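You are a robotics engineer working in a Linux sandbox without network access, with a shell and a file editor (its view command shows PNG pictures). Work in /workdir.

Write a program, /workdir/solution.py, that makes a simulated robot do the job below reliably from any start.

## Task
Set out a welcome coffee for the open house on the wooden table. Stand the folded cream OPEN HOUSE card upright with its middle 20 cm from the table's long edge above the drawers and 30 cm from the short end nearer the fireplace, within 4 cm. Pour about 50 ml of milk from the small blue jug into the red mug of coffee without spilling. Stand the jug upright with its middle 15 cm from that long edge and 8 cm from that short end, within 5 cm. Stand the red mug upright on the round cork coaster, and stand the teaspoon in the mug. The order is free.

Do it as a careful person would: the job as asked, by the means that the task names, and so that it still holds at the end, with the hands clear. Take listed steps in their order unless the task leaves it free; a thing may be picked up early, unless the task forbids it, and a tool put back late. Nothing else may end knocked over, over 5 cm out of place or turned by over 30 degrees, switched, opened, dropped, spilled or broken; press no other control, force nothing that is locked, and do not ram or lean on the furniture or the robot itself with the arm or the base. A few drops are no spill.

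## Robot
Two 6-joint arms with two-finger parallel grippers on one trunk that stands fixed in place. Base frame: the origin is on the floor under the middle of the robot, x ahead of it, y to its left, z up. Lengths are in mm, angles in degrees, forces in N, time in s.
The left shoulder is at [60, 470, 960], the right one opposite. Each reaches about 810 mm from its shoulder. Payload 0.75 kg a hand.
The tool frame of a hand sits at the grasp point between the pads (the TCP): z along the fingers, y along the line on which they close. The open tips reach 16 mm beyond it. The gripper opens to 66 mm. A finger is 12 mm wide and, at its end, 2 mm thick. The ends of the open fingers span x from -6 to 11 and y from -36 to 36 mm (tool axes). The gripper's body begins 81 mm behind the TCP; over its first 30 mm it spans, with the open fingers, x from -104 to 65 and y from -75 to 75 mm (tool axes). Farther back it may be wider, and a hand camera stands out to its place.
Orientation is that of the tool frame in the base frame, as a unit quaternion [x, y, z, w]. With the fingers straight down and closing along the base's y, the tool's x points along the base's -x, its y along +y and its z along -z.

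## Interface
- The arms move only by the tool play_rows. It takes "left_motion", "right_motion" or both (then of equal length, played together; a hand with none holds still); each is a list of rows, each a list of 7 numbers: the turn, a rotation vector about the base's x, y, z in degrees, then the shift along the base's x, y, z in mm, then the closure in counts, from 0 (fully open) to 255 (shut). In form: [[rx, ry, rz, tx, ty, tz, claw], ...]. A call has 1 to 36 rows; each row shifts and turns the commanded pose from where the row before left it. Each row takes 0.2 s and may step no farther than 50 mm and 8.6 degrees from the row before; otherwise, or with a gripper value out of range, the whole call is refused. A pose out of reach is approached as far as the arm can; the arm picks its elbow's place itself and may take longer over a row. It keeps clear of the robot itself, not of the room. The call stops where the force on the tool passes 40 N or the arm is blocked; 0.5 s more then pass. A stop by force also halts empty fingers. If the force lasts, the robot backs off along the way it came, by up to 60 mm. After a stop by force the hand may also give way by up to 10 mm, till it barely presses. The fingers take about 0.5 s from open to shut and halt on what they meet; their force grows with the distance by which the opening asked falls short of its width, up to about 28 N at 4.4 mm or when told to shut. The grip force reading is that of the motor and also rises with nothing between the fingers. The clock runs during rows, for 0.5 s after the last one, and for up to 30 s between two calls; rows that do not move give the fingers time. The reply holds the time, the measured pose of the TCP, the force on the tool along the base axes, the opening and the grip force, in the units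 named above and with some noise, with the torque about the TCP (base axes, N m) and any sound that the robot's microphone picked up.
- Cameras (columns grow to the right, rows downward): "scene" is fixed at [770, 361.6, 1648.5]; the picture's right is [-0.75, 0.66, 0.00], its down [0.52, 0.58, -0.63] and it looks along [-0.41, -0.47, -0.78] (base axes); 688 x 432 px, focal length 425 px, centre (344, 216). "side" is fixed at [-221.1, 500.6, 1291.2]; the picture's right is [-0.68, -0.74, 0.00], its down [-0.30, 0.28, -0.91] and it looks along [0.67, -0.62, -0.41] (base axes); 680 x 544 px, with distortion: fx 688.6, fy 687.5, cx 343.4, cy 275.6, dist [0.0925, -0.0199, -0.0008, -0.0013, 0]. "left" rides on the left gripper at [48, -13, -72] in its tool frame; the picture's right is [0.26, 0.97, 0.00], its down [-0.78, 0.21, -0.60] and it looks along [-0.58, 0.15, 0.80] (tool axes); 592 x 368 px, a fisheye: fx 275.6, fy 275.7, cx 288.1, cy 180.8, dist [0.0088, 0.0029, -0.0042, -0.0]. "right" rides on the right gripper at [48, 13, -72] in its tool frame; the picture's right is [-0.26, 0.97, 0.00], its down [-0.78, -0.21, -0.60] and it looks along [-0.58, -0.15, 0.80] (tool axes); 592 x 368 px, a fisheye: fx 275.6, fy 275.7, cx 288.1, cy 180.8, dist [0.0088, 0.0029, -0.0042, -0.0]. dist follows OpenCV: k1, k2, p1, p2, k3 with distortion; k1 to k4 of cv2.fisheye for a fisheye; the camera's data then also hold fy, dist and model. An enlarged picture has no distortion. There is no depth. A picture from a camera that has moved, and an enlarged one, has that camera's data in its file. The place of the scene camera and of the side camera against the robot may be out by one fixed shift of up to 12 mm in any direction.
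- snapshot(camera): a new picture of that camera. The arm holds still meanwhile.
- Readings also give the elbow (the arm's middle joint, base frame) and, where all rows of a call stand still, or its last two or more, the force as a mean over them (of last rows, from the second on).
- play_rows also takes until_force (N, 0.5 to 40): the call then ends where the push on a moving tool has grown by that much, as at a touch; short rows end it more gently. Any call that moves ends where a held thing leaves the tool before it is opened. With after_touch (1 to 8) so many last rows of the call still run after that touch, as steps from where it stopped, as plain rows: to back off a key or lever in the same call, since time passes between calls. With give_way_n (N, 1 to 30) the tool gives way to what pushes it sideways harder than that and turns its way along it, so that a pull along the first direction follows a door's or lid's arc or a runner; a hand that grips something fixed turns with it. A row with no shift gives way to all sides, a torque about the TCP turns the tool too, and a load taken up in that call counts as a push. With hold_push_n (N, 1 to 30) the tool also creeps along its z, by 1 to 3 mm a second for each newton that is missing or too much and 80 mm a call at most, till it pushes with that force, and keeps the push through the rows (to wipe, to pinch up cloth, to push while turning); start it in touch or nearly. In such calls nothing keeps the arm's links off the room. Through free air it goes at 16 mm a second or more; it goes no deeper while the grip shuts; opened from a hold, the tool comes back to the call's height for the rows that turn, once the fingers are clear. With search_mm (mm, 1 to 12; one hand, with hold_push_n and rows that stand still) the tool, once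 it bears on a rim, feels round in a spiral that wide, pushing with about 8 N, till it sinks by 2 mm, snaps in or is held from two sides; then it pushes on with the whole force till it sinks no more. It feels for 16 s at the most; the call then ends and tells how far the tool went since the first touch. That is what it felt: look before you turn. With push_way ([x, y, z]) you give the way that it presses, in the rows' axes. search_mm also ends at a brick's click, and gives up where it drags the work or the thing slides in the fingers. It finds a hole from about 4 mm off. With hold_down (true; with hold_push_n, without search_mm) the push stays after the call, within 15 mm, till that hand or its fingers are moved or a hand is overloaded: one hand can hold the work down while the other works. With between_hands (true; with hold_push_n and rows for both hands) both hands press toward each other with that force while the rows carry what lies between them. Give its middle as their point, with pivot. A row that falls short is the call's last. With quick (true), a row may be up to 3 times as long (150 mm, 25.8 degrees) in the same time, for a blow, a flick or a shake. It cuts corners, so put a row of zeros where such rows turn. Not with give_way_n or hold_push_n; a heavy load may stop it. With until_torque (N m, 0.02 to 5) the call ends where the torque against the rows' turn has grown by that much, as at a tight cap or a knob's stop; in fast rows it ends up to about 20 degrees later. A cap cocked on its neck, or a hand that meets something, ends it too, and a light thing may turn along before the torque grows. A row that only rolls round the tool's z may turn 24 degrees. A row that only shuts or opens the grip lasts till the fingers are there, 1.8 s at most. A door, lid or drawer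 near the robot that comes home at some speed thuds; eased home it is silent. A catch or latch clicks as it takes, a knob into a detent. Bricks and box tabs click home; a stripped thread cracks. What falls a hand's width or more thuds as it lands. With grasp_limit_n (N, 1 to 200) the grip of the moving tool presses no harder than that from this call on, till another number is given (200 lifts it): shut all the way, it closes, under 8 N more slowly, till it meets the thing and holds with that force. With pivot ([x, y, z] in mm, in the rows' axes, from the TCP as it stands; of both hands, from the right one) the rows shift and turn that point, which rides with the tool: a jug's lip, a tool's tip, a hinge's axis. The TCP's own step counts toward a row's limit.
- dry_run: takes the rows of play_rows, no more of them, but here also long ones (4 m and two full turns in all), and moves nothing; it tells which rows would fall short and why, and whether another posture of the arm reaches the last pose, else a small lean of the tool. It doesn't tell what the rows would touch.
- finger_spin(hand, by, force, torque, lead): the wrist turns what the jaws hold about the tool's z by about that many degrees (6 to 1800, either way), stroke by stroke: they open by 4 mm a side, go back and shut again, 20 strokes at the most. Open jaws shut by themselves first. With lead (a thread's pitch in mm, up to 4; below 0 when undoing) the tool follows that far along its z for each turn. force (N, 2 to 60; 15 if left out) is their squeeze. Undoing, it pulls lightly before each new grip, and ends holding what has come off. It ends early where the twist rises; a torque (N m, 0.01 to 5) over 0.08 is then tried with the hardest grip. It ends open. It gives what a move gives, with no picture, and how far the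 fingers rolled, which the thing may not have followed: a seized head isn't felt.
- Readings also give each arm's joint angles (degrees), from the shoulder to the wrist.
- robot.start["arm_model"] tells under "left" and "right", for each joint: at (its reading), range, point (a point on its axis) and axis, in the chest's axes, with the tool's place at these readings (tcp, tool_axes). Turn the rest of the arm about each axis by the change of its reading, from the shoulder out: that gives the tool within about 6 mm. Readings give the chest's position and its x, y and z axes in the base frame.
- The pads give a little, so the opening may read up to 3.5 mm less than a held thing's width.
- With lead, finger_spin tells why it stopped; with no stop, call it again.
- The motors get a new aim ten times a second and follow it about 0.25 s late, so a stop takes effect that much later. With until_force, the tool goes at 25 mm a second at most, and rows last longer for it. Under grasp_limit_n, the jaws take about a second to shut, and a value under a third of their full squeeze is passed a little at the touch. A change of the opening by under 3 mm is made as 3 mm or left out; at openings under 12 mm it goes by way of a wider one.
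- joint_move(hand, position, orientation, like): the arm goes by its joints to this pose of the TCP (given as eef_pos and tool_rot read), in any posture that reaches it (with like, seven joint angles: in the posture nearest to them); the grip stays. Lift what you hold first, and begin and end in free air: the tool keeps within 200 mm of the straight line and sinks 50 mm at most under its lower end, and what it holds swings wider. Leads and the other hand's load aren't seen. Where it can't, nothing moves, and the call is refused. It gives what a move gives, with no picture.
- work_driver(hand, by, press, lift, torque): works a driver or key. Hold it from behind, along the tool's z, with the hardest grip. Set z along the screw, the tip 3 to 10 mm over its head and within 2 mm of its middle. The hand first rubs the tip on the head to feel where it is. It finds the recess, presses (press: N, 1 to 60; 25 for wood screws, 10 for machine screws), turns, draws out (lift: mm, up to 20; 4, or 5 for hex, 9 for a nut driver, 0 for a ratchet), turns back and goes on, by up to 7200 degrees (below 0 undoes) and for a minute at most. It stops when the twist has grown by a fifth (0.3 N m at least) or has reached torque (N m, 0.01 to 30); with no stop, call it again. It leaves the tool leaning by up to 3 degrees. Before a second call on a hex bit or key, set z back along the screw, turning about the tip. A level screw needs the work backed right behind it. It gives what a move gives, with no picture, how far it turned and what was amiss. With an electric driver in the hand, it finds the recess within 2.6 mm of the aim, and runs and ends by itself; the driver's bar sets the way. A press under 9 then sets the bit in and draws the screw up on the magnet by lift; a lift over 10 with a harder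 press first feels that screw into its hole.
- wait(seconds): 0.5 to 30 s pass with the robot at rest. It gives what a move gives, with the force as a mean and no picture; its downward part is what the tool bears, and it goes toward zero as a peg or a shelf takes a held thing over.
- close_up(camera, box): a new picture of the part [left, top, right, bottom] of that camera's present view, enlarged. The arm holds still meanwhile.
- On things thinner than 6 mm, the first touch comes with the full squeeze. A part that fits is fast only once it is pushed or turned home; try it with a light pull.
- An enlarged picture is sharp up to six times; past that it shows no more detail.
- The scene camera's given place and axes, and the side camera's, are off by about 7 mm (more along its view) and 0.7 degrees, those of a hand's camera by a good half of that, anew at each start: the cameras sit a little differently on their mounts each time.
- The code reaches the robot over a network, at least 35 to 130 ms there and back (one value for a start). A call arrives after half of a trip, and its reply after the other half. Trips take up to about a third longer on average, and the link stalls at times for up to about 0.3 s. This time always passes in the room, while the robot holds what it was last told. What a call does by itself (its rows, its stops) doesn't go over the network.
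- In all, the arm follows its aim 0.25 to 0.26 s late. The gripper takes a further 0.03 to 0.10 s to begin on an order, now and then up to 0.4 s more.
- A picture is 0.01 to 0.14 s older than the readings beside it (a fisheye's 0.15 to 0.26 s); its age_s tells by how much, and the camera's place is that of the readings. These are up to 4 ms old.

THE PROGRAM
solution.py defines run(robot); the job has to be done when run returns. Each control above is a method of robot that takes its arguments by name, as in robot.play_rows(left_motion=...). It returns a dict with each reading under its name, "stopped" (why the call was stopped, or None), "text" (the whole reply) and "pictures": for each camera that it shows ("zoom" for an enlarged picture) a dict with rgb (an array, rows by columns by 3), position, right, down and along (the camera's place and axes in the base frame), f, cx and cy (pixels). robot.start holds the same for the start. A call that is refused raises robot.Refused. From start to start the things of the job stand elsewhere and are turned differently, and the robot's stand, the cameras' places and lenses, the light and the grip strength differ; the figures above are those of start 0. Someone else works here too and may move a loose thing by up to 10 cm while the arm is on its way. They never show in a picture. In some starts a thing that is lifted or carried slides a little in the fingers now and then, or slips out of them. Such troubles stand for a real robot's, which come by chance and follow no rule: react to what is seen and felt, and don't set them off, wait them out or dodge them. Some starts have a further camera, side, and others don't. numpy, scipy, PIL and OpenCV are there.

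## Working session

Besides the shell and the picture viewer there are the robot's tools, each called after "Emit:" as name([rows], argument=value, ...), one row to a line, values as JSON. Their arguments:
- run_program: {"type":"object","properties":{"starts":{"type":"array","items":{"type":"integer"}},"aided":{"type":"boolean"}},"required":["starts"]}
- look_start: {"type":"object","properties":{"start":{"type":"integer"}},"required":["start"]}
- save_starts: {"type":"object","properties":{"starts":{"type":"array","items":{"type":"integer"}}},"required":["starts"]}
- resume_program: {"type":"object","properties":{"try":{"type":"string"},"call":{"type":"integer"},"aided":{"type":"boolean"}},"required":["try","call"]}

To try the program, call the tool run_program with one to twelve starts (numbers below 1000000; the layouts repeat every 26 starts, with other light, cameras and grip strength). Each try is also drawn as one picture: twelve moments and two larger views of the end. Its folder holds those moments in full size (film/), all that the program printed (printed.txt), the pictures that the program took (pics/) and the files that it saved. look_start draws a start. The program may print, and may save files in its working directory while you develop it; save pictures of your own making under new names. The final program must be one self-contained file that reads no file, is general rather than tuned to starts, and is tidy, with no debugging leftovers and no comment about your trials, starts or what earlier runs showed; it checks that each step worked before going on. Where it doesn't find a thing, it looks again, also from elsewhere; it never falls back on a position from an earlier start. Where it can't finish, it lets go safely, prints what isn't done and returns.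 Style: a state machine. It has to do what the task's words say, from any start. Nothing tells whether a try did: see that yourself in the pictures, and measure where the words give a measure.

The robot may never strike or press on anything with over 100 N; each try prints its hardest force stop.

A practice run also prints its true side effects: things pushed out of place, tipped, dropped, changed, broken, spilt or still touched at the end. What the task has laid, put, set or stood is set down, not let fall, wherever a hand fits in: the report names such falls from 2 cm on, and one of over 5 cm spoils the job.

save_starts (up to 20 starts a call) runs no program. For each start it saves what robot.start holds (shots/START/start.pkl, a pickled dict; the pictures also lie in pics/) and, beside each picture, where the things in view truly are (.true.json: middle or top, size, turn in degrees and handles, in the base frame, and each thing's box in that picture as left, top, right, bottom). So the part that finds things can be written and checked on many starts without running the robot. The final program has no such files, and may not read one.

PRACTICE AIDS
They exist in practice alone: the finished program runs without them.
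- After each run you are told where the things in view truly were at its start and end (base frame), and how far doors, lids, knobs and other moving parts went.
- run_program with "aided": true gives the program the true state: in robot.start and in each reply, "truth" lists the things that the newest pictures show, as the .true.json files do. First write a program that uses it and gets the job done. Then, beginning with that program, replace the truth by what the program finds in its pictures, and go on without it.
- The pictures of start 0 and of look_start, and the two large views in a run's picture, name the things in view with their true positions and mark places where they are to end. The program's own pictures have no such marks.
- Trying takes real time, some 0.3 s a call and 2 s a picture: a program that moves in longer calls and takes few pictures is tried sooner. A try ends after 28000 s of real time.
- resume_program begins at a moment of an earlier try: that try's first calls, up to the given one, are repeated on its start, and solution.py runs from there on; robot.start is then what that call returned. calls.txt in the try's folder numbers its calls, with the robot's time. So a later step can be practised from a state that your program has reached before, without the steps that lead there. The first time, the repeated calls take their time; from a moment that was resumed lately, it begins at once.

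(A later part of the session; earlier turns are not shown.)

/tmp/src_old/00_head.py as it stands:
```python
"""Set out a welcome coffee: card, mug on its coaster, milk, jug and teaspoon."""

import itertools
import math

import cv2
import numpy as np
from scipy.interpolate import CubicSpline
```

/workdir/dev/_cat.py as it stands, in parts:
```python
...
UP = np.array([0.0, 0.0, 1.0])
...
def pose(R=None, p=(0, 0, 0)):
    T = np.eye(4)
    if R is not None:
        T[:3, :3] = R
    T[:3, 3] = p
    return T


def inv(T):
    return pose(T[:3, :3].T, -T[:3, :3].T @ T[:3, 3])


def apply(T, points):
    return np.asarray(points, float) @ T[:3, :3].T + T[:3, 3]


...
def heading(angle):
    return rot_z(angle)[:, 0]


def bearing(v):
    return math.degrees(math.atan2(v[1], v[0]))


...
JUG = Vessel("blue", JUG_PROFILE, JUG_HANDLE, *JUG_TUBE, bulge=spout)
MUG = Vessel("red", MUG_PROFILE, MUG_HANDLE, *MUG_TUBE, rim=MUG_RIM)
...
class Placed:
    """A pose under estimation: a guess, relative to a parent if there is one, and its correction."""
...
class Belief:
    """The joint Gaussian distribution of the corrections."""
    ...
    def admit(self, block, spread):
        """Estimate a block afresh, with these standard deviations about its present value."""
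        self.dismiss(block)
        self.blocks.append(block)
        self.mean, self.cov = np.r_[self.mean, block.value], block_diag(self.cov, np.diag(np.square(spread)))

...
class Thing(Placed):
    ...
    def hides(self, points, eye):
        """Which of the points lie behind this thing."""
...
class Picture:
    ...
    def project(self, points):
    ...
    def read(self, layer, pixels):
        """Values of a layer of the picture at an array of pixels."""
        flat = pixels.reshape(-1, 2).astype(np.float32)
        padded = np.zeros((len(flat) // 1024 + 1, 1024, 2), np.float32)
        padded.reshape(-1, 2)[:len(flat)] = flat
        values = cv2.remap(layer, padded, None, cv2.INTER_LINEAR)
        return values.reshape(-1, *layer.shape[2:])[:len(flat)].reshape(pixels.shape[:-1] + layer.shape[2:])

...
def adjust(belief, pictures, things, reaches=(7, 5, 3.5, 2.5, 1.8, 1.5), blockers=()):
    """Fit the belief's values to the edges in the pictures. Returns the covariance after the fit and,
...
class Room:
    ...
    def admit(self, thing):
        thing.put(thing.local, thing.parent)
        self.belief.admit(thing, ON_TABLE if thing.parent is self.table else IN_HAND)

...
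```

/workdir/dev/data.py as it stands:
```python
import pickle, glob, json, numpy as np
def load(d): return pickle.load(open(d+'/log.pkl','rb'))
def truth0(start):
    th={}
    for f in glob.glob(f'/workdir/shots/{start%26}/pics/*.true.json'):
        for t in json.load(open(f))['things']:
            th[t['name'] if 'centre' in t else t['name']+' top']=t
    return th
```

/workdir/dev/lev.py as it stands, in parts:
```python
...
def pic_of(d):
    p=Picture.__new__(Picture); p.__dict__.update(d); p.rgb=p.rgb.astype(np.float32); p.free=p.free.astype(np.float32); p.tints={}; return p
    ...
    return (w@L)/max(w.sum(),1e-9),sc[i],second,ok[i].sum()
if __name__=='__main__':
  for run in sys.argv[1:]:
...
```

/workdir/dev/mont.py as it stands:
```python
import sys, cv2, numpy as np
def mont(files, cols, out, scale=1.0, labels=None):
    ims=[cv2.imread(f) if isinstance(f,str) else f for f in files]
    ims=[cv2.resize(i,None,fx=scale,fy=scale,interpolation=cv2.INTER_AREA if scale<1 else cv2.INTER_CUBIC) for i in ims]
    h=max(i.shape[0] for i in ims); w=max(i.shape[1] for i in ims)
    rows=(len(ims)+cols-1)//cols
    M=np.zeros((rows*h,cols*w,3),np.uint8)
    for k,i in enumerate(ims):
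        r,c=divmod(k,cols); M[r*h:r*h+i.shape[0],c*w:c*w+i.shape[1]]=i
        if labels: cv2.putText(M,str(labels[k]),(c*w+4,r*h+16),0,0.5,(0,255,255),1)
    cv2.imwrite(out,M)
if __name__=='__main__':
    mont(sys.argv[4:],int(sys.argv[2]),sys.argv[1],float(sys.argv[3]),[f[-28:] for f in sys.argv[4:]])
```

```bash
cd /workdir
cd dev; cat > lev2.py <<'E'
from lib import *
from lev import pic_of
LEVELS=np.arange(30,88,0.25)
def refit(p,T):
    p.camera=Placed(p.T); mug=Thing(MUG,T); b=Belief(); b.admit(mug,[0.3,0.3,1,2,2,2]); adjust(b,[p],[mug],(4,2.5,1.5,1)); return mug
def waterline(p,mug,blockers,R=35.5):
    eye=apply(inv(mug.T),p.eye)
    ring=np.array([R*heading(bearing(eye)+a) for a in range(116,245,4)])
    z=np.r_[LEVELS[0]-1:LEVELS[-1]+1.1:0.25]
    wall=ring+z[:,None,None]*UP
    mouth=wall+(eye-wall)*((MUG.height-wall[...,2])/(eye[2]-wall[...,2]))[...,None]
    W=apply(mug.T,wall); px=p.project(W)
    seen=(np.hypot(mouth[...,0],mouth[...,1])<R-1.5)&(p.read(p.free,px)>0.99)
    for b in blockers: seen&=~np.repeat(b.hides(W[::8].reshape(-1,3),p.eye).reshape(-1,len(ring)),8,0)[:len(z)]
    r,g,b=np.moveaxis(np.log(p.read(p.rgb,px)+20),-1,0); warm=r-b
    if not seen[-24:].any(): return 0*LEVELS
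    white=np.median(warm[-24:][seen[-24:]])
    step=np.clip(np.maximum((warm[:-8]-warm[8:])/0.25,(b[8:]-b[:-8])/0.8),0,1)
    step*=np.clip(1.6-np.abs(warm[8:]-white)/0.2,0,1)*seen[8:]*seen[:-8]
    return step.mean(1)
def peak(sc,lo=0,hi=99):
    sc=sc*(LEVELS>lo)*(LEVELS<hi); i=sc.argmax(); w=np.maximum(sc-0.6*sc[i],0)*(abs(LEVELS-LEVELS[i])<2)
    return w@LEVELS/max(w.sum(),1e-9),sc[i],sc[abs(LEVELS-LEVELS[i])>2.5].max()
if __name__=='__main__':
  for run in sys.argv[1:]:
    zs=pickle.load(open(run+'/zs.pkl','rb')); print(run); tot=0
    for t,cam,d,T in zs:
        if t in(15,42,46,50): continue
        if cam=='right': print('%2d'%t,end=' '); tot=0
        p=pic_of(d); mug=refit(p,T['mug']); sc=waterline(p,mug,[Thing(JUG,T['jug'])]); tot=tot+sc
        print(cam[:2],'%4.1f %.2f/%.2f |'%peak(sc),end=' ')
        if cam=='left': print('  ALL %.1f %.2f/%.2f'%peak(tot))
E
OMP_NUM_THREADS=1 python lev2.py ../runs/014_start{5,12} ../runs/015_start{5,2}
```

```text
../runs/014_start5
 0 ri 58.8 0.86/0.28 | sc 58.9 0.76/0.06 | si 59.1 0.33/0.23 | le  0.0 0.00/0.00 |   ALL 58.9 1.93/0.33
30 ri 58.9 0.86/0.30 | sc 58.9 0.58/0.06 | si 59.1 0.33/0.23 | le  0.0 0.00/0.00 |   ALL 59.0 1.74/0.30
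54 ri 59.1 0.71/0.31 | sc 59.0 0.42/0.05 | si 59.0 0.30/0.22 | le  0.0 0.00/0.00 |   ALL 59.1 1.41/0.30
58 ri 58.7 0.64/0.47 | sc 59.0 0.41/0.05 | si 58.7 0.22/0.21 | le  0.0 0.00/0.00 |   ALL 58.9 1.25/0.38
62 ri 58.6 0.64/0.53 | sc 59.0 0.36/0.05 | si 58.9 0.09/0.03 | le  0.0 0.00/0.00 |   ALL 58.9 1.07/0.53
66 ri 61.2 0.75/0.08 | sc 61.2 0.36/0.09 | si 76.8 0.02/0.02 | le  0.0 0.00/0.00 |   ALL 61.2 1.12/0.14
70 ri 67.2 0.96/0.08 | sc 67.2 0.49/0.09 | si 83.6 0.01/0.01 | le  0.0 0.00/0.00 |   ALL 67.2 1.45/0.11
74 ri 70.3 0.30/0.10 | sc 70.5 0.34/0.09 | si  0.0 0.00/0.00 | le  0.0 0.00/0.00 |   ALL 70.4 0.64/0.14
78 ri 32.5 0.11/0.11 | sc 73.9 0.39/0.10 | si  0.0 0.00/0.00 | le  0.0 0.00/0.00 |   ALL 73.8 0.49/0.13
60 ri 73.5 0.88/0.06 | sc 73.1 0.42/0.12 | si 73.1 0.20/0.08 | le  0.0 0.00/0.00 |   ALL 73.3 1.48/0.15
45 ri 73.6 0.94/0.06 | sc 73.1 0.49/0.12 | si 73.1 0.60/0.22 | le  0.0 0.00/0.00 |   ALL 73.4 1.99/0.31
30 ri 73.5 0.99/0.09 | sc 73.1 0.62/0.13 | si 73.2 0.62/0.23 | le  0.0 0.00/0.00 |   ALL 73.3 2.21/0.30
 0 ri 73.4 0.97/0.09 | sc 73.1 0.88/0.12 | si 73.2 0.62/0.24 | le  0.0 0.00/0.00 |   ALL 73.3 2.45/0.34
../runs/014_start12
 0 ri 58.7 0.69/0.08 | sc 58.8 0.82/0.21 | si 59.5 0.55/0.05 | le  0.0 0.00/0.00 |   ALL 59.1 1.99/0.35
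30 ri 58.7 0.64/0.06 | sc 58.8 0.82/0.22 | si 59.5 0.54/0.05 | le  0.0 0.00/0.00 |   ALL 59.1 1.96/0.28
54 ri 58.9 0.62/0.06 | sc 58.4 0.16/0.03 | si 59.5 0.54/0.06 | le  0.0 0.00/0.00 |   ALL 59.2 1.29/0.11
58 ri 58.5 0.54/0.08 | sc  0.0 0.00/0.00 | si 59.6 0.35/0.09 | le  0.0 0.00/0.00 |   ALL 59.3 0.83/0.16
62 ri 63.7 0.69/0.08 | sc  0.0 0.00/0.00 | si 63.7 0.70/0.09 | le  0.0 0.00/0.00 |   ALL 63.7 1.38/0.16
66 ri 66.0 0.74/0.08 | sc  0.0 0.00/0.00 | si 65.9 0.60/0.08 | le  0.0 0.00/0.00 |   ALL 66.0 1.33/0.15
70 ri 71.7 0.87/0.07 | sc  0.0 0.00/0.00 | si 71.5 0.76/0.08 | le  0.0 0.00/0.00 |   ALL 71.6 1.63/0.14
74 ri 74.9 0.88/0.08 | sc  0.0 0.00/0.00 | si 74.8 0.83/0.08 | le  0.0 0.00/0.00 |   ALL 74.8 1.70/0.14
78 ri 78.3 0.85/0.10 | sc  0.0 0.00/0.00 | si 78.2 0.84/0.08 | le  0.0 0.00/0.00 |   ALL 78.3 1.69/0.13
60 ri 78.1 0.86/0.10 | sc  0.0 0.00/0.00 | si 78.1 0.80/0.08 | le  0.0 0.00/0.00 |   ALL 78.1 1.65/0.17
45 ri 78.1 0.94/0.11 | sc 77.9 0.04/0.02 | si 78.1 0.91/0.07 | le  0.0 0.00/0.00 |   ALL 78.1 1.89/0.17
30 ri 78.0 0.96/0.12 | sc 78.0 0.50/0.22 | si 78.2 0.93/0.08 | le  0.0 0.00/0.00 |   ALL 78.1 2.40/0.30
 0 ri 77.9 0.95/0.13 | sc 78.0 0.45/0.22 | si 78.1 0.93/0.08 | le  0.0 0.00/0.00 |   ALL 78.0 2.32/0.30
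../runs/015_start5
 0 ri 59.0 0.67/0.20 | sc  0.0 0.00/0.00 | si 59.0 0.33/0.22 | le 59.4 0.17/0.06 |   ALL 59.1 1.16/0.32
30 ri 59.1 0.62/0.19 | sc 58.8 0.33/0.04 | si 59.0 0.29/0.24 | le 58.1 0.20/0.07 |   ALL 58.9 1.38/0.34
45 ri  0.0 0.00/0.00 | sc 58.7 0.24/0.05 | si 58.9 0.27/0.21 | le 58.1 0.21/0.08 |   ALL 58.8 0.72/0.26
54 ri  0.0 0.00/0.00 | sc 58.7 0.21/0.04 | si 58.8 0.14/0.11 | le 56.4 0.13/0.06 |   ALL 58.7 0.42/0.14
58 ri  0.0 0.00/0.00 | sc 58.7 0.24/0.04 | si 58.9 0.05/0.03 | le 56.1 0.06/0.03 |   ALL 58.7 0.32/0.07
62 ri 86.9 0.00/0.00 | sc 58.7 0.25/0.05 | si 80.3 0.02/0.01 | le 33.8 0.02/0.02 |   ALL 58.7 0.26/0.07
66 ri 74.1 0.02/0.02 | sc 60.5 0.19/0.07 | si 77.6 0.01/0.00 | le  0.0 0.00/0.00 |   ALL 60.5 0.19/0.07
70 ri 66.0 0.12/0.03 | sc 65.1 0.18/0.06 | si  0.0 0.00/0.00 | le 45.9 0.02/0.02 |   ALL 65.4 0.29/0.07
74 ri 71.3 0.27/0.04 | sc 70.7 0.22/0.07 | si  0.0 0.00/0.00 | le 70.8 0.07/0.03 |   ALL 71.1 0.54/0.10
78 ri 73.2 0.39/0.03 | sc 72.4 0.23/0.10 | si  0.0 0.00/0.00 | le 72.7 0.06/0.03 |   ALL 73.0 0.63/0.12
45 ri  0.0 0.00/0.00 | sc 72.3 0.31/0.08 | si 72.5 0.49/0.21 | le 73.1 0.16/0.04 |   ALL 72.5 0.94/0.25
30 ri 72.9 0.94/0.06 | sc 72.3 0.34/0.05 | si 72.7 0.64/0.23 | le 72.6 0.15/0.07 |   ALL 72.7 2.02/0.35
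 0 ri 72.8 0.93/0.08 | sc  0.0 0.00/0.00 | si 72.6 0.59/0.23 | le 71.6 0.34/0.13 |   ALL 72.7 1.79/0.32
../runs/015_start2
 0 ri 59.1 0.69/0.17 | sc 58.8 0.91/0.14 | si 81.2 0.19/0.06 | le 58.9 0.06/0.04 |   ALL 58.9 1.66/0.31
30 ri 59.2 0.65/0.16 | sc 80.4 0.07/0.03 | si 80.8 0.09/0.05 | le 57.8 0.06/0.03 |   ALL 59.2 0.69/0.22
45 ri 59.4 0.64/0.19 | sc 58.5 0.57/0.08 | si 80.8 0.11/0.04 | le 57.4 0.09/0.04 |   ALL 59.0 1.17/0.39
54 ri 59.5 0.59/0.16 | sc 58.6 0.54/0.07 | si 81.2 0.13/0.06 | le 58.1 0.06/0.04 |   ALL 59.1 1.09/0.37
58 ri 59.9 0.61/0.16 | sc 59.3 0.57/0.06 | si 80.7 0.13/0.05 | le 67.7 0.04/0.04 |   ALL 59.7 1.14/0.24
62 ri 65.7 0.24/0.03 | sc 66.0 0.61/0.09 | si 80.9 0.13/0.06 | le 63.4 0.04/0.04 |   ALL 65.9 0.88/0.18
66 ri  0.0 0.00/0.00 | sc 69.2 0.30/0.20 | si 81.1 0.19/0.06 | le 54.6 0.04/0.03 |   ALL 69.2 0.32/0.22
70 ri  0.0 0.00/0.00 | sc 61.9 0.20/0.19 | si 74.3 0.25/0.20 | le 30.5 0.04/0.03 |   ALL 74.0 0.39/0.22
74 ri 83.0 0.00/0.00 | sc 62.2 0.18/0.14 | si 78.7 0.39/0.27 | le 38.8 0.04/0.04 |   ALL 78.6 0.50/0.29
78 ri 79.4 0.14/0.02 | sc 59.3 0.19/0.10 | si 79.2 0.37/0.31 | le 34.5 0.06/0.03 |   ALL 79.2 0.57/0.33
45 ri 79.5 0.97/0.09 | sc 78.9 0.22/0.09 | si 79.3 0.40/0.10 | le 79.4 0.12/0.03 |   ALL 79.4 1.68/0.20
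30 ri 79.3 0.94/0.11 | sc 82.3 0.12/0.06 | si 79.3 0.38/0.23 | le 74.6 0.09/0.07 |   ALL 79.2 1.40/0.35
 0 ri 79.2 0.96/0.12 | sc 79.4 0.64/0.09 | si 79.3 0.37/0.17 | le 77.6 0.21/0.09 |   ALL 79.2 2.05/0.34
```

```bash
cd /workdir; wc -l src/*.py dev/*.py; cat build.sh
```

```text
    11 src/00_head.py
   114 src/10_geometry.py
    10 src/15_dims.py
   207 src/20_shapes.py
    85 src/25_belief.py
   289 src/30_vision.py
   130 src/40_arm.py
   139 src/45_motion.py
   136 src/50_room.py
   192 src/60_plan.py
    53 src/65_grips.py
  1366 dev/_cat.py
    92 dev/base.py
    82 dev/common.py
     8 dev/data.py
    32 dev/dbg.py
    16 dev/e1.py
    30 dev/e2.py
    11 dev/e3.py
    24 dev/e4.py
     8 dev/e5.py
    36 dev/e6.py
    34 dev/e7.py
    37 dev/e8.py
    10 dev/e9.py
    50 dev/exp_common.py
    47 dev/fing.py
    61 dev/fit0.py
    25 dev/herr.py
    30 dev/herr2.py
    10 dev/lay.py
    27 dev/lev.py
    32 dev/lev2.py
    31 dev/lib.py
    13 dev/mont.py
    15 dev/p1.py
     9 dev/p2.py
    12 dev/plot.py
    53 dev/shape.py
    61 dev/shape2.py
    10 dev/summ.py
    14 dev/t1.py
    11 dev/t2.py
    25 dev/t3.py
    15 dev/t4.py
    10 dev/z1.py
  3713 total
#!/bin/bash
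# build.sh [experiment.py] : solution.py = parts (+ experiment)
cd /workdir
if [ -n "$1" ]; then cat src/[0-8]*.py dev/dbg.py "$1" > solution.py; else cat src/*.py > solution.py; fi
python -m py_compile solution.py && wc -l solution.py
```

```bash
cd /workdir; cat src/00_head.py src/10_geometry.py src/15_dims.py src/20_shapes.py
```

```text
"""Set out a welcome coffee: card, mug on its coaster, milk, jug and teaspoon."""

import collections
import itertools
import math

import cv2
import numpy as np
from scipy.interpolate import CubicSpline
from scipy.linalg import block_diag

# ----------------------------------------------------------------------------
# Geometry. Millimetres and degrees; a pose is a 4 x 4 matrix.
# ----------------------------------------------------------------------------

UP = np.array([0.0, 0.0, 1.0])


def unit(v):
    v = np.asarray(v, float)
    return v / np.maximum(np.linalg.norm(v, axis=-1, keepdims=True), 1e-9)


def length(v):
    return float(np.linalg.norm(v))


def rot(vector):
    return cv2.Rodrigues(np.radians(np.asarray(vector, float)))[0]


def rot_x(angle):
    c, s = math.cos(math.radians(angle)), math.sin(math.radians(angle))
    return np.array([[1, 0, 0], [0, c, -s], [0, s, c]])


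def rot_y(angle):
    c, s = math.cos(math.radians(angle)), math.sin(math.radians(angle))
    return np.array([[c, 0, s], [0, 1, 0], [-s, 0, c]])


def rot_z(angle):
    c, s = math.cos(math.radians(angle)), math.sin(math.radians(angle))
    return np.array([[c, -s, 0], [s, c, 0], [0, 0, 1]])


def rotvec(R):
    return np.degrees(cv2.Rodrigues(np.ascontiguousarray(R, dtype=float))[0].ravel())


def pose(R=None, p=(0, 0, 0)):
    T = np.eye(4)
    if R is not None:
        T[:3, :3] = R
    T[:3, 3] = p
    return T


def inv(T):
    return pose(T[:3, :3].T, -T[:3, :3].T @ T[:3, 3])


def apply(T, points):
    return np.asarray(points, float) @ T[:3, :3].T + T[:3, 3]


def shifted(T, by):
    return pose(T[:3, :3], T[:3, 3] + by)


def twisted(T, twist):
    """The pose turned about its own origin by twist[:3], then shifted by twist[3:]."""
    return pose(rot(twist[:3]) @ T[:3, :3], T[:3, 3] + twist[3:])


def twist_between(A, B):
    return np.r_[rotvec(B[:3, :3] @ A[:3, :3].T), B[:3, 3] - A[:3, 3]]


def blend(A, B, share):
    return twisted(A, share * twist_between(A, B))


def heading(angle):
    return rot_z(angle)[:, 0]


def bearing(v):
    return math.degrees(math.atan2(v[1], v[0]))


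def wrap(angle):
    return (angle + 180) % 360 - 180


def lean(T):
    """How far the z axis of a pose is from upright."""
    return math.degrees(math.acos(np.clip(T[2, 2], -1, 1)))


def standing(xy, yaw, z):
    return pose(rot_z(yaw), [xy[0], xy[1], z])


def tool_axes(z, x_hint):
    z = unit(z)
    x = unit(x_hint - z * (z @ x_hint))
    return np.column_stack([x, np.cross(z, x), z])


def polyline(points, spacing):
    """Evenly spread points along a polyline."""
    points = np.asarray(points, float)
    run = np.r_[0, np.cumsum(np.linalg.norm(np.diff(points, axis=0), axis=1))]
    at = np.linspace(0, run[-1], max(2, int(run[-1] / spacing) + 1))
    return np.stack([np.interp(at, run, c) for c in points.T], -1)


def square_grid(radius, step):
    """Level offsets that fill a square."""
    ticks = np.arange(-round(radius / step), round(radius / step) + 1) * step
    x, y = np.meshgrid(ticks, ticks)
    return np.stack([x.ravel(), y.ravel(), 0.0 * x.ravel()], -1)


JUG_PROFILE = [(0.0, 23.0), (0.3, 26.1), (1.5, 27.5), (10.0, 30.5), (20.0, 33.9), (30.0, 36.7), (38.0, 37.5), (46.0, 36.4), (56.0, 34.2), (66.0, 31.9), (76.0, 30.0), (84.0, 29.7), (92.0, 30.2), (98.5, 31.1), (99.7, 30.9), (100.0, 29.0)]
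JSP = [8.52, 81.77, 0.34]
JUG_HANDLE = [(33.0, 29.8), (50.4, 33.0), (60.5, 42.9), (69.3, 56.6), (68.9, 74.4), (53.3, 87.0), (30.0, 83.0)]
JUG_TUBE = [4.3, 6.6]
MUG_PROFILE = [(0.0, 32.0), (0.5, 34.8), (2.0, 37.0), (5.0, 38.0), (20.0, 38.3), (50.0, 38.9), (93.0, 39.6), (94.6, 39.5), (95.0, 37.0)]
MUG_HANDLE = [(37.3, 21.4), (54.6, 24.4), (65.4, 39.0), (70.8, 52.0), (69.0, 67.2), (57.1, 79.9), (38.0, 76.2)]
MUG_TUBE = [4.6, 7.3]
MUG_RIM = 38.5
SPOON_STATIONS = [(-22.0, 1.3, 11.1), (-19.0, 7.2, 11.2), (-11.7, 11.4, 11.1), (-1.6, 14.2, 10.7), (8.5, 14.0, 10.7), (16.7, 10.2, 11.7), (22.6, 2.9, 13.0), (35.3, 1.8, 13.6), (60.1, 2.9, 9.2), (84.8, 4.0, 4.2), (109.7, 4.6, 1.9), (115.7, 4.1, 2.7), (117.6, 1.6, 3.1)]
FINGER_SECTIONS = [(16, -1.7, 8.1, -0.3, 1.4), (-14, -11.9, 14.5, 2.4, 13), (-45, -22, 22, 3, 24), (-81, -16, 18, 3, 25)]
# ----------------------------------------------------------------------------
# Colours and shapes of the things. A shape has its origin on the table.
# ----------------------------------------------------------------------------

TABLE_Z = 760.0


def tint(rgb, kind):
    """How much colours look like a material, from 0 to 1."""
    r, g, b = rgb[..., 0] + 10, rgb[..., 1] + 10, rgb[..., 2] + 10
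    if kind == "blue":
        like = ((b - r) / (b + r) + 0.12) / 0.55
    elif kind == "red":
        like = ((r - g - np.abs(g - b)) / (r + g) - 0.07) / 0.3
    elif kind == "white":
        like = np.log(np.minimum(np.minimum(r, g), b) / 65) / 1.2
    elif kind == "dark":
        like = np.log(135 / np.maximum(np.maximum(r, g), b)) / 0.8
    else:
        warm, yellow = np.log(r / g), np.log(g / b)
        lit = np.clip((g - 35) / 45, 0, 1)
        if kind == "cork":
            like = np.clip((yellow - warm + 0.04) / 0.17, 0, 1) * np.clip((yellow - 0.1) / 0.15, 0, 1) * lit
        elif kind == "cream":
            off = 1.5 * np.maximum(warm - 0.09, 0) + 2 * np.maximum(-warm - 0.04, 0)
            like = (np.minimum(yellow - warm, 0.12) - off + 0.2) / 0.3 * lit
        else:
            like = (0.5 - warm - yellow) / 0.4
    return np.clip(like, 0, 1)


class Skin:
    """A smooth surface, given as a grid of points that closes round its second axis."""

    def __init__(self, grid, kind):
        self.kind = kind
        self.points = grid
        self.normals = unit(np.cross(np.roll(grid, -1, 1) - np.roll(grid, 1, 1), np.gradient(grid, axis=0)))

    def outline(self, eye):
        p, n = self.points, self.normals
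        facing = (n * (p - eye)).sum(-1)
        found = []
        for a, b in (((p, n, facing), [np.roll(x, -1, 1) for x in (p, n, facing)]),
                     ([x[:-1] for x in (p, n, facing)], [x[1:] for x in (p, n, facing)])):
            at = a[2] * b[2] < 0
            w = (a[2][at] / (a[2][at] - b[2][at]))[:, None]
            found.append([a[k][at] * (1 - w) + b[k][at] * w for k in (0, 1)])
        return np.vstack([f[0] for f in found]), unit(np.vstack([f[1] for f in found]))


class Edge:
    """The border of a flat patch of colour that is seen from the side `face`, or from both."""

    def __init__(self, corners, kind, face=None, spacing=4.0):
        self.kind, self.face = kind, face
        loop = np.vstack([corners, corners[:1]]).astype(float)
        line = polyline(loop, spacing)
        self.points = (line[1:] + line[:-1]) / 2
        self.along = unit(np.diff(line, axis=0))
        self.normal = unit(np.cross(loop[:-1], loop[1:]).sum(0))

    def outline(self, eye):
        view = eye - self.points
        side = np.sign(view @ self.normal)
        keep = np.ones(len(view), bool) if self.face is None else view @ self.face > 0
        return self.points[keep], unit(np.cross(self.along, view) * side[:, None])[keep]


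def circle(radius, z, count=72):
    a = np.linspace(0, 2 * np.pi, count, endpoint=False)
    return np.stack([radius * np.cos(a), radius * np.sin(a), z + 0 * a], -1)


def lathe(profile, bulge=None):
    profile = np.asarray(profile, float)
    rings = np.vstack([polyline(profile[k:k + 2], 3.0)[:-1] for k in range(len(profile) - 1)] + [profile[-1:]])
    a = np.linspace(-np.pi, np.pi, 72, endpoint=False)[None]
    z = rings[:, :1] + 0 * a
    r = rings[:, 1:] + (bulge(z, a) if bulge else 0)
    return np.stack([r * np.cos(a), r * np.sin(a), z], -1)


def level_gap(across, up):
    """Signed distance from a body, given how far outside it a point is sideways and in height."""
    return np.hypot(np.maximum(across, 0), np.maximum(up, 0)) + np.minimum(np.maximum(across, up), 0)


class Vessel:
    """A round body with a ring handle toward its x axis."""

    turns, turn_step, blob_error, extent = 360, 8, 44, 56.0

    def __init__(self, kind, profile, handle, thick, wide, bulge=None, rim=None):
        self.kind, self.profile = kind, np.array(profile, float)
        self.height, self.radius = self.profile.max(0)
        self.middle = np.array([0, 0, self.height / 2])
        curve = CubicSpline(np.linspace(0, 1, len(handle)), handle)
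        t, a = np.linspace(0, 1, 27), np.linspace(0, 2 * np.pi, 16, endpoint=False)[None]
        x, z = curve(t).T[:, :, None]
        dx, dz = unit(curve(t, 1)).T[:, :, None]
        tube = np.stack([x + thick * dz * np.cos(a), wide * np.sin(a) + 0 * x, z - thick * dx * np.cos(a)], -1)
        self.handle, self.tube = np.hstack([x, 0 * x, z])[::2], (thick + wide) / 2
        self.body = [Skin(lathe(profile, bulge), kind)]
        if rim:
            self.body.append(Edge(circle(rim, self.height), "white", UP, 3.0))
        self.parts = self.body + [Skin(tube, kind)]
        self.cloud = np.vstack([self.body[0].points[1::4, ::6].reshape(-1, 3), self.body[0].points[-2, ::6],
                                tube[::3, ::4].reshape(-1, 3)])

    def bulk(self, p):
        across = np.hypot(p[..., 0], p[..., 1]) - np.interp(p[..., 2], *self.profile[1:-1].T)
        return level_gap(across, np.maximum(-p[..., 2], p[..., 2] - self.height))

    def gap(self, p):
        to_handle = np.sqrt(((p[..., None, :] - self.handle) ** 2).sum(-1).min(-1))
        return np.minimum(self.bulk(p), to_handle - self.tube)


class Disc:
    """The coaster."""

    kind, radius, height = "cork", 50.0, 6.0
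    turns, turn_step, blob_error, extent = 0, 1, 20, 50.0
    middle = np.array([0, 0, 6.0])

    def __init__(self):
        self.parts = self.body = [Skin(lathe([(0, 48), (0.5, 50), (5.3, 50), (6, 49)]), "cork")]
        self.cloud = circle(self.radius, self.height, 24)

    def gap(self, p):
        return level_gap(np.hypot(p[..., 0], p[..., 1]) - self.radius, p[..., 2] - self.height)

    bulk = gap


class Tent:
    """The folded card, with its ridge along x."""

    kind, radius, height = "cream", 35.0, 55.0
    turns, turn_step, blob_error, extent = 180, 6, 20, 50.0
    middle = np.array([0, 0, 28.0])
    half_length, half_base = 45.0, 23.0

    def __init__(self):
        x, h = self.half_length, self.height
        sides = [np.array([[-x, y, 0], [x, y, 0], [x, 0, h], [-x, 0, h]]) for y in (self.half_base, -self.half_base)]
        self.parts = self.body = [Edge(s, "cream", np.array([0, h * np.sign(s[0, 1]), self.half_base])) for s in sides]
        self.cloud = np.vstack([part.points[::3] for part in self.parts] + sides)

    def gap(self, p):
        slope = math.atan2(self.half_base, self.height)
        across = np.abs(p[..., 1]) * math.cos(slope) + (p[..., 2] - self.height) * math.sin(slope)
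        up = np.maximum(p[..., 2] - self.height, -p[..., 2])
        return level_gap(np.maximum(across, up), np.abs(p[..., 0]) - self.half_length)

    bulk = gap


class Spoon:
    """The teaspoon, with its origin under the bowl and its handle toward x."""

    kind, radius, height = "steel", 14.0, 14.0
    turns, turn_step, blob_error, extent = 360, 3, 8, 120.0
    middle = np.array([0, 0, 10.0])
    # Along the spoon: x, half width, height of the edge.
    stations = np.array(SPOON_STATIONS)

    def __init__(self):
        self.parts = self.body = [Edge(np.vstack([self.stations * [1, -1, 1], self.stations[::-1]]), "steel", UP)]
        self.cloud = self.parts[0].points[::2]

    def spine(self, x):
        return np.array([x, 0, np.interp(x, self.stations[:, 0], self.stations[:, 2])])

    def gap(self, p):
        x, half, top = self.stations.T
        across = np.abs(p[..., 1]) - np.interp(p[..., 0], x, half)
        along = np.maximum(x[0] - p[..., 0], p[..., 0] - x[-1])
        return level_gap(np.maximum(across, along), p[..., 2] - np.interp(p[..., 0], x, top))

    def bulk(self, p):
        return np.full(p.shape[:-1], 99.0)


class Slab:
    """The plate of the robot's trunk."""

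    middle, half, extent = np.array([-14.0, 0, 800]), np.array([188.0, 604, 37]), 640.0
    cloud = middle + half * np.array(list(itertools.product((1, -1), repeat=3)))

    def gap(self, p):
        beyond = np.abs(p - self.middle) - self.half
        return level_gap(beyond[..., :2].max(-1), beyond[..., 2])

    bulk = gap


def spout(z, angle):
    return JSP[0] * np.clip((z - JSP[1]) / (100 - JSP[1]), 0, 1) * np.exp(-((np.pi - np.abs(angle)) / JSP[2]) ** 2)


JUG = Vessel("blue", JUG_PROFILE, JUG_HANDLE, *JUG_TUBE, bulge=spout)
MUG = Vessel("red", MUG_PROFILE, MUG_HANDLE, *MUG_TUBE, rim=MUG_RIM)
SHAPES = {"jug": JUG, "mug": MUG, "coaster": Disc(), "card": Tent(), "spoon": Spoon()}
```

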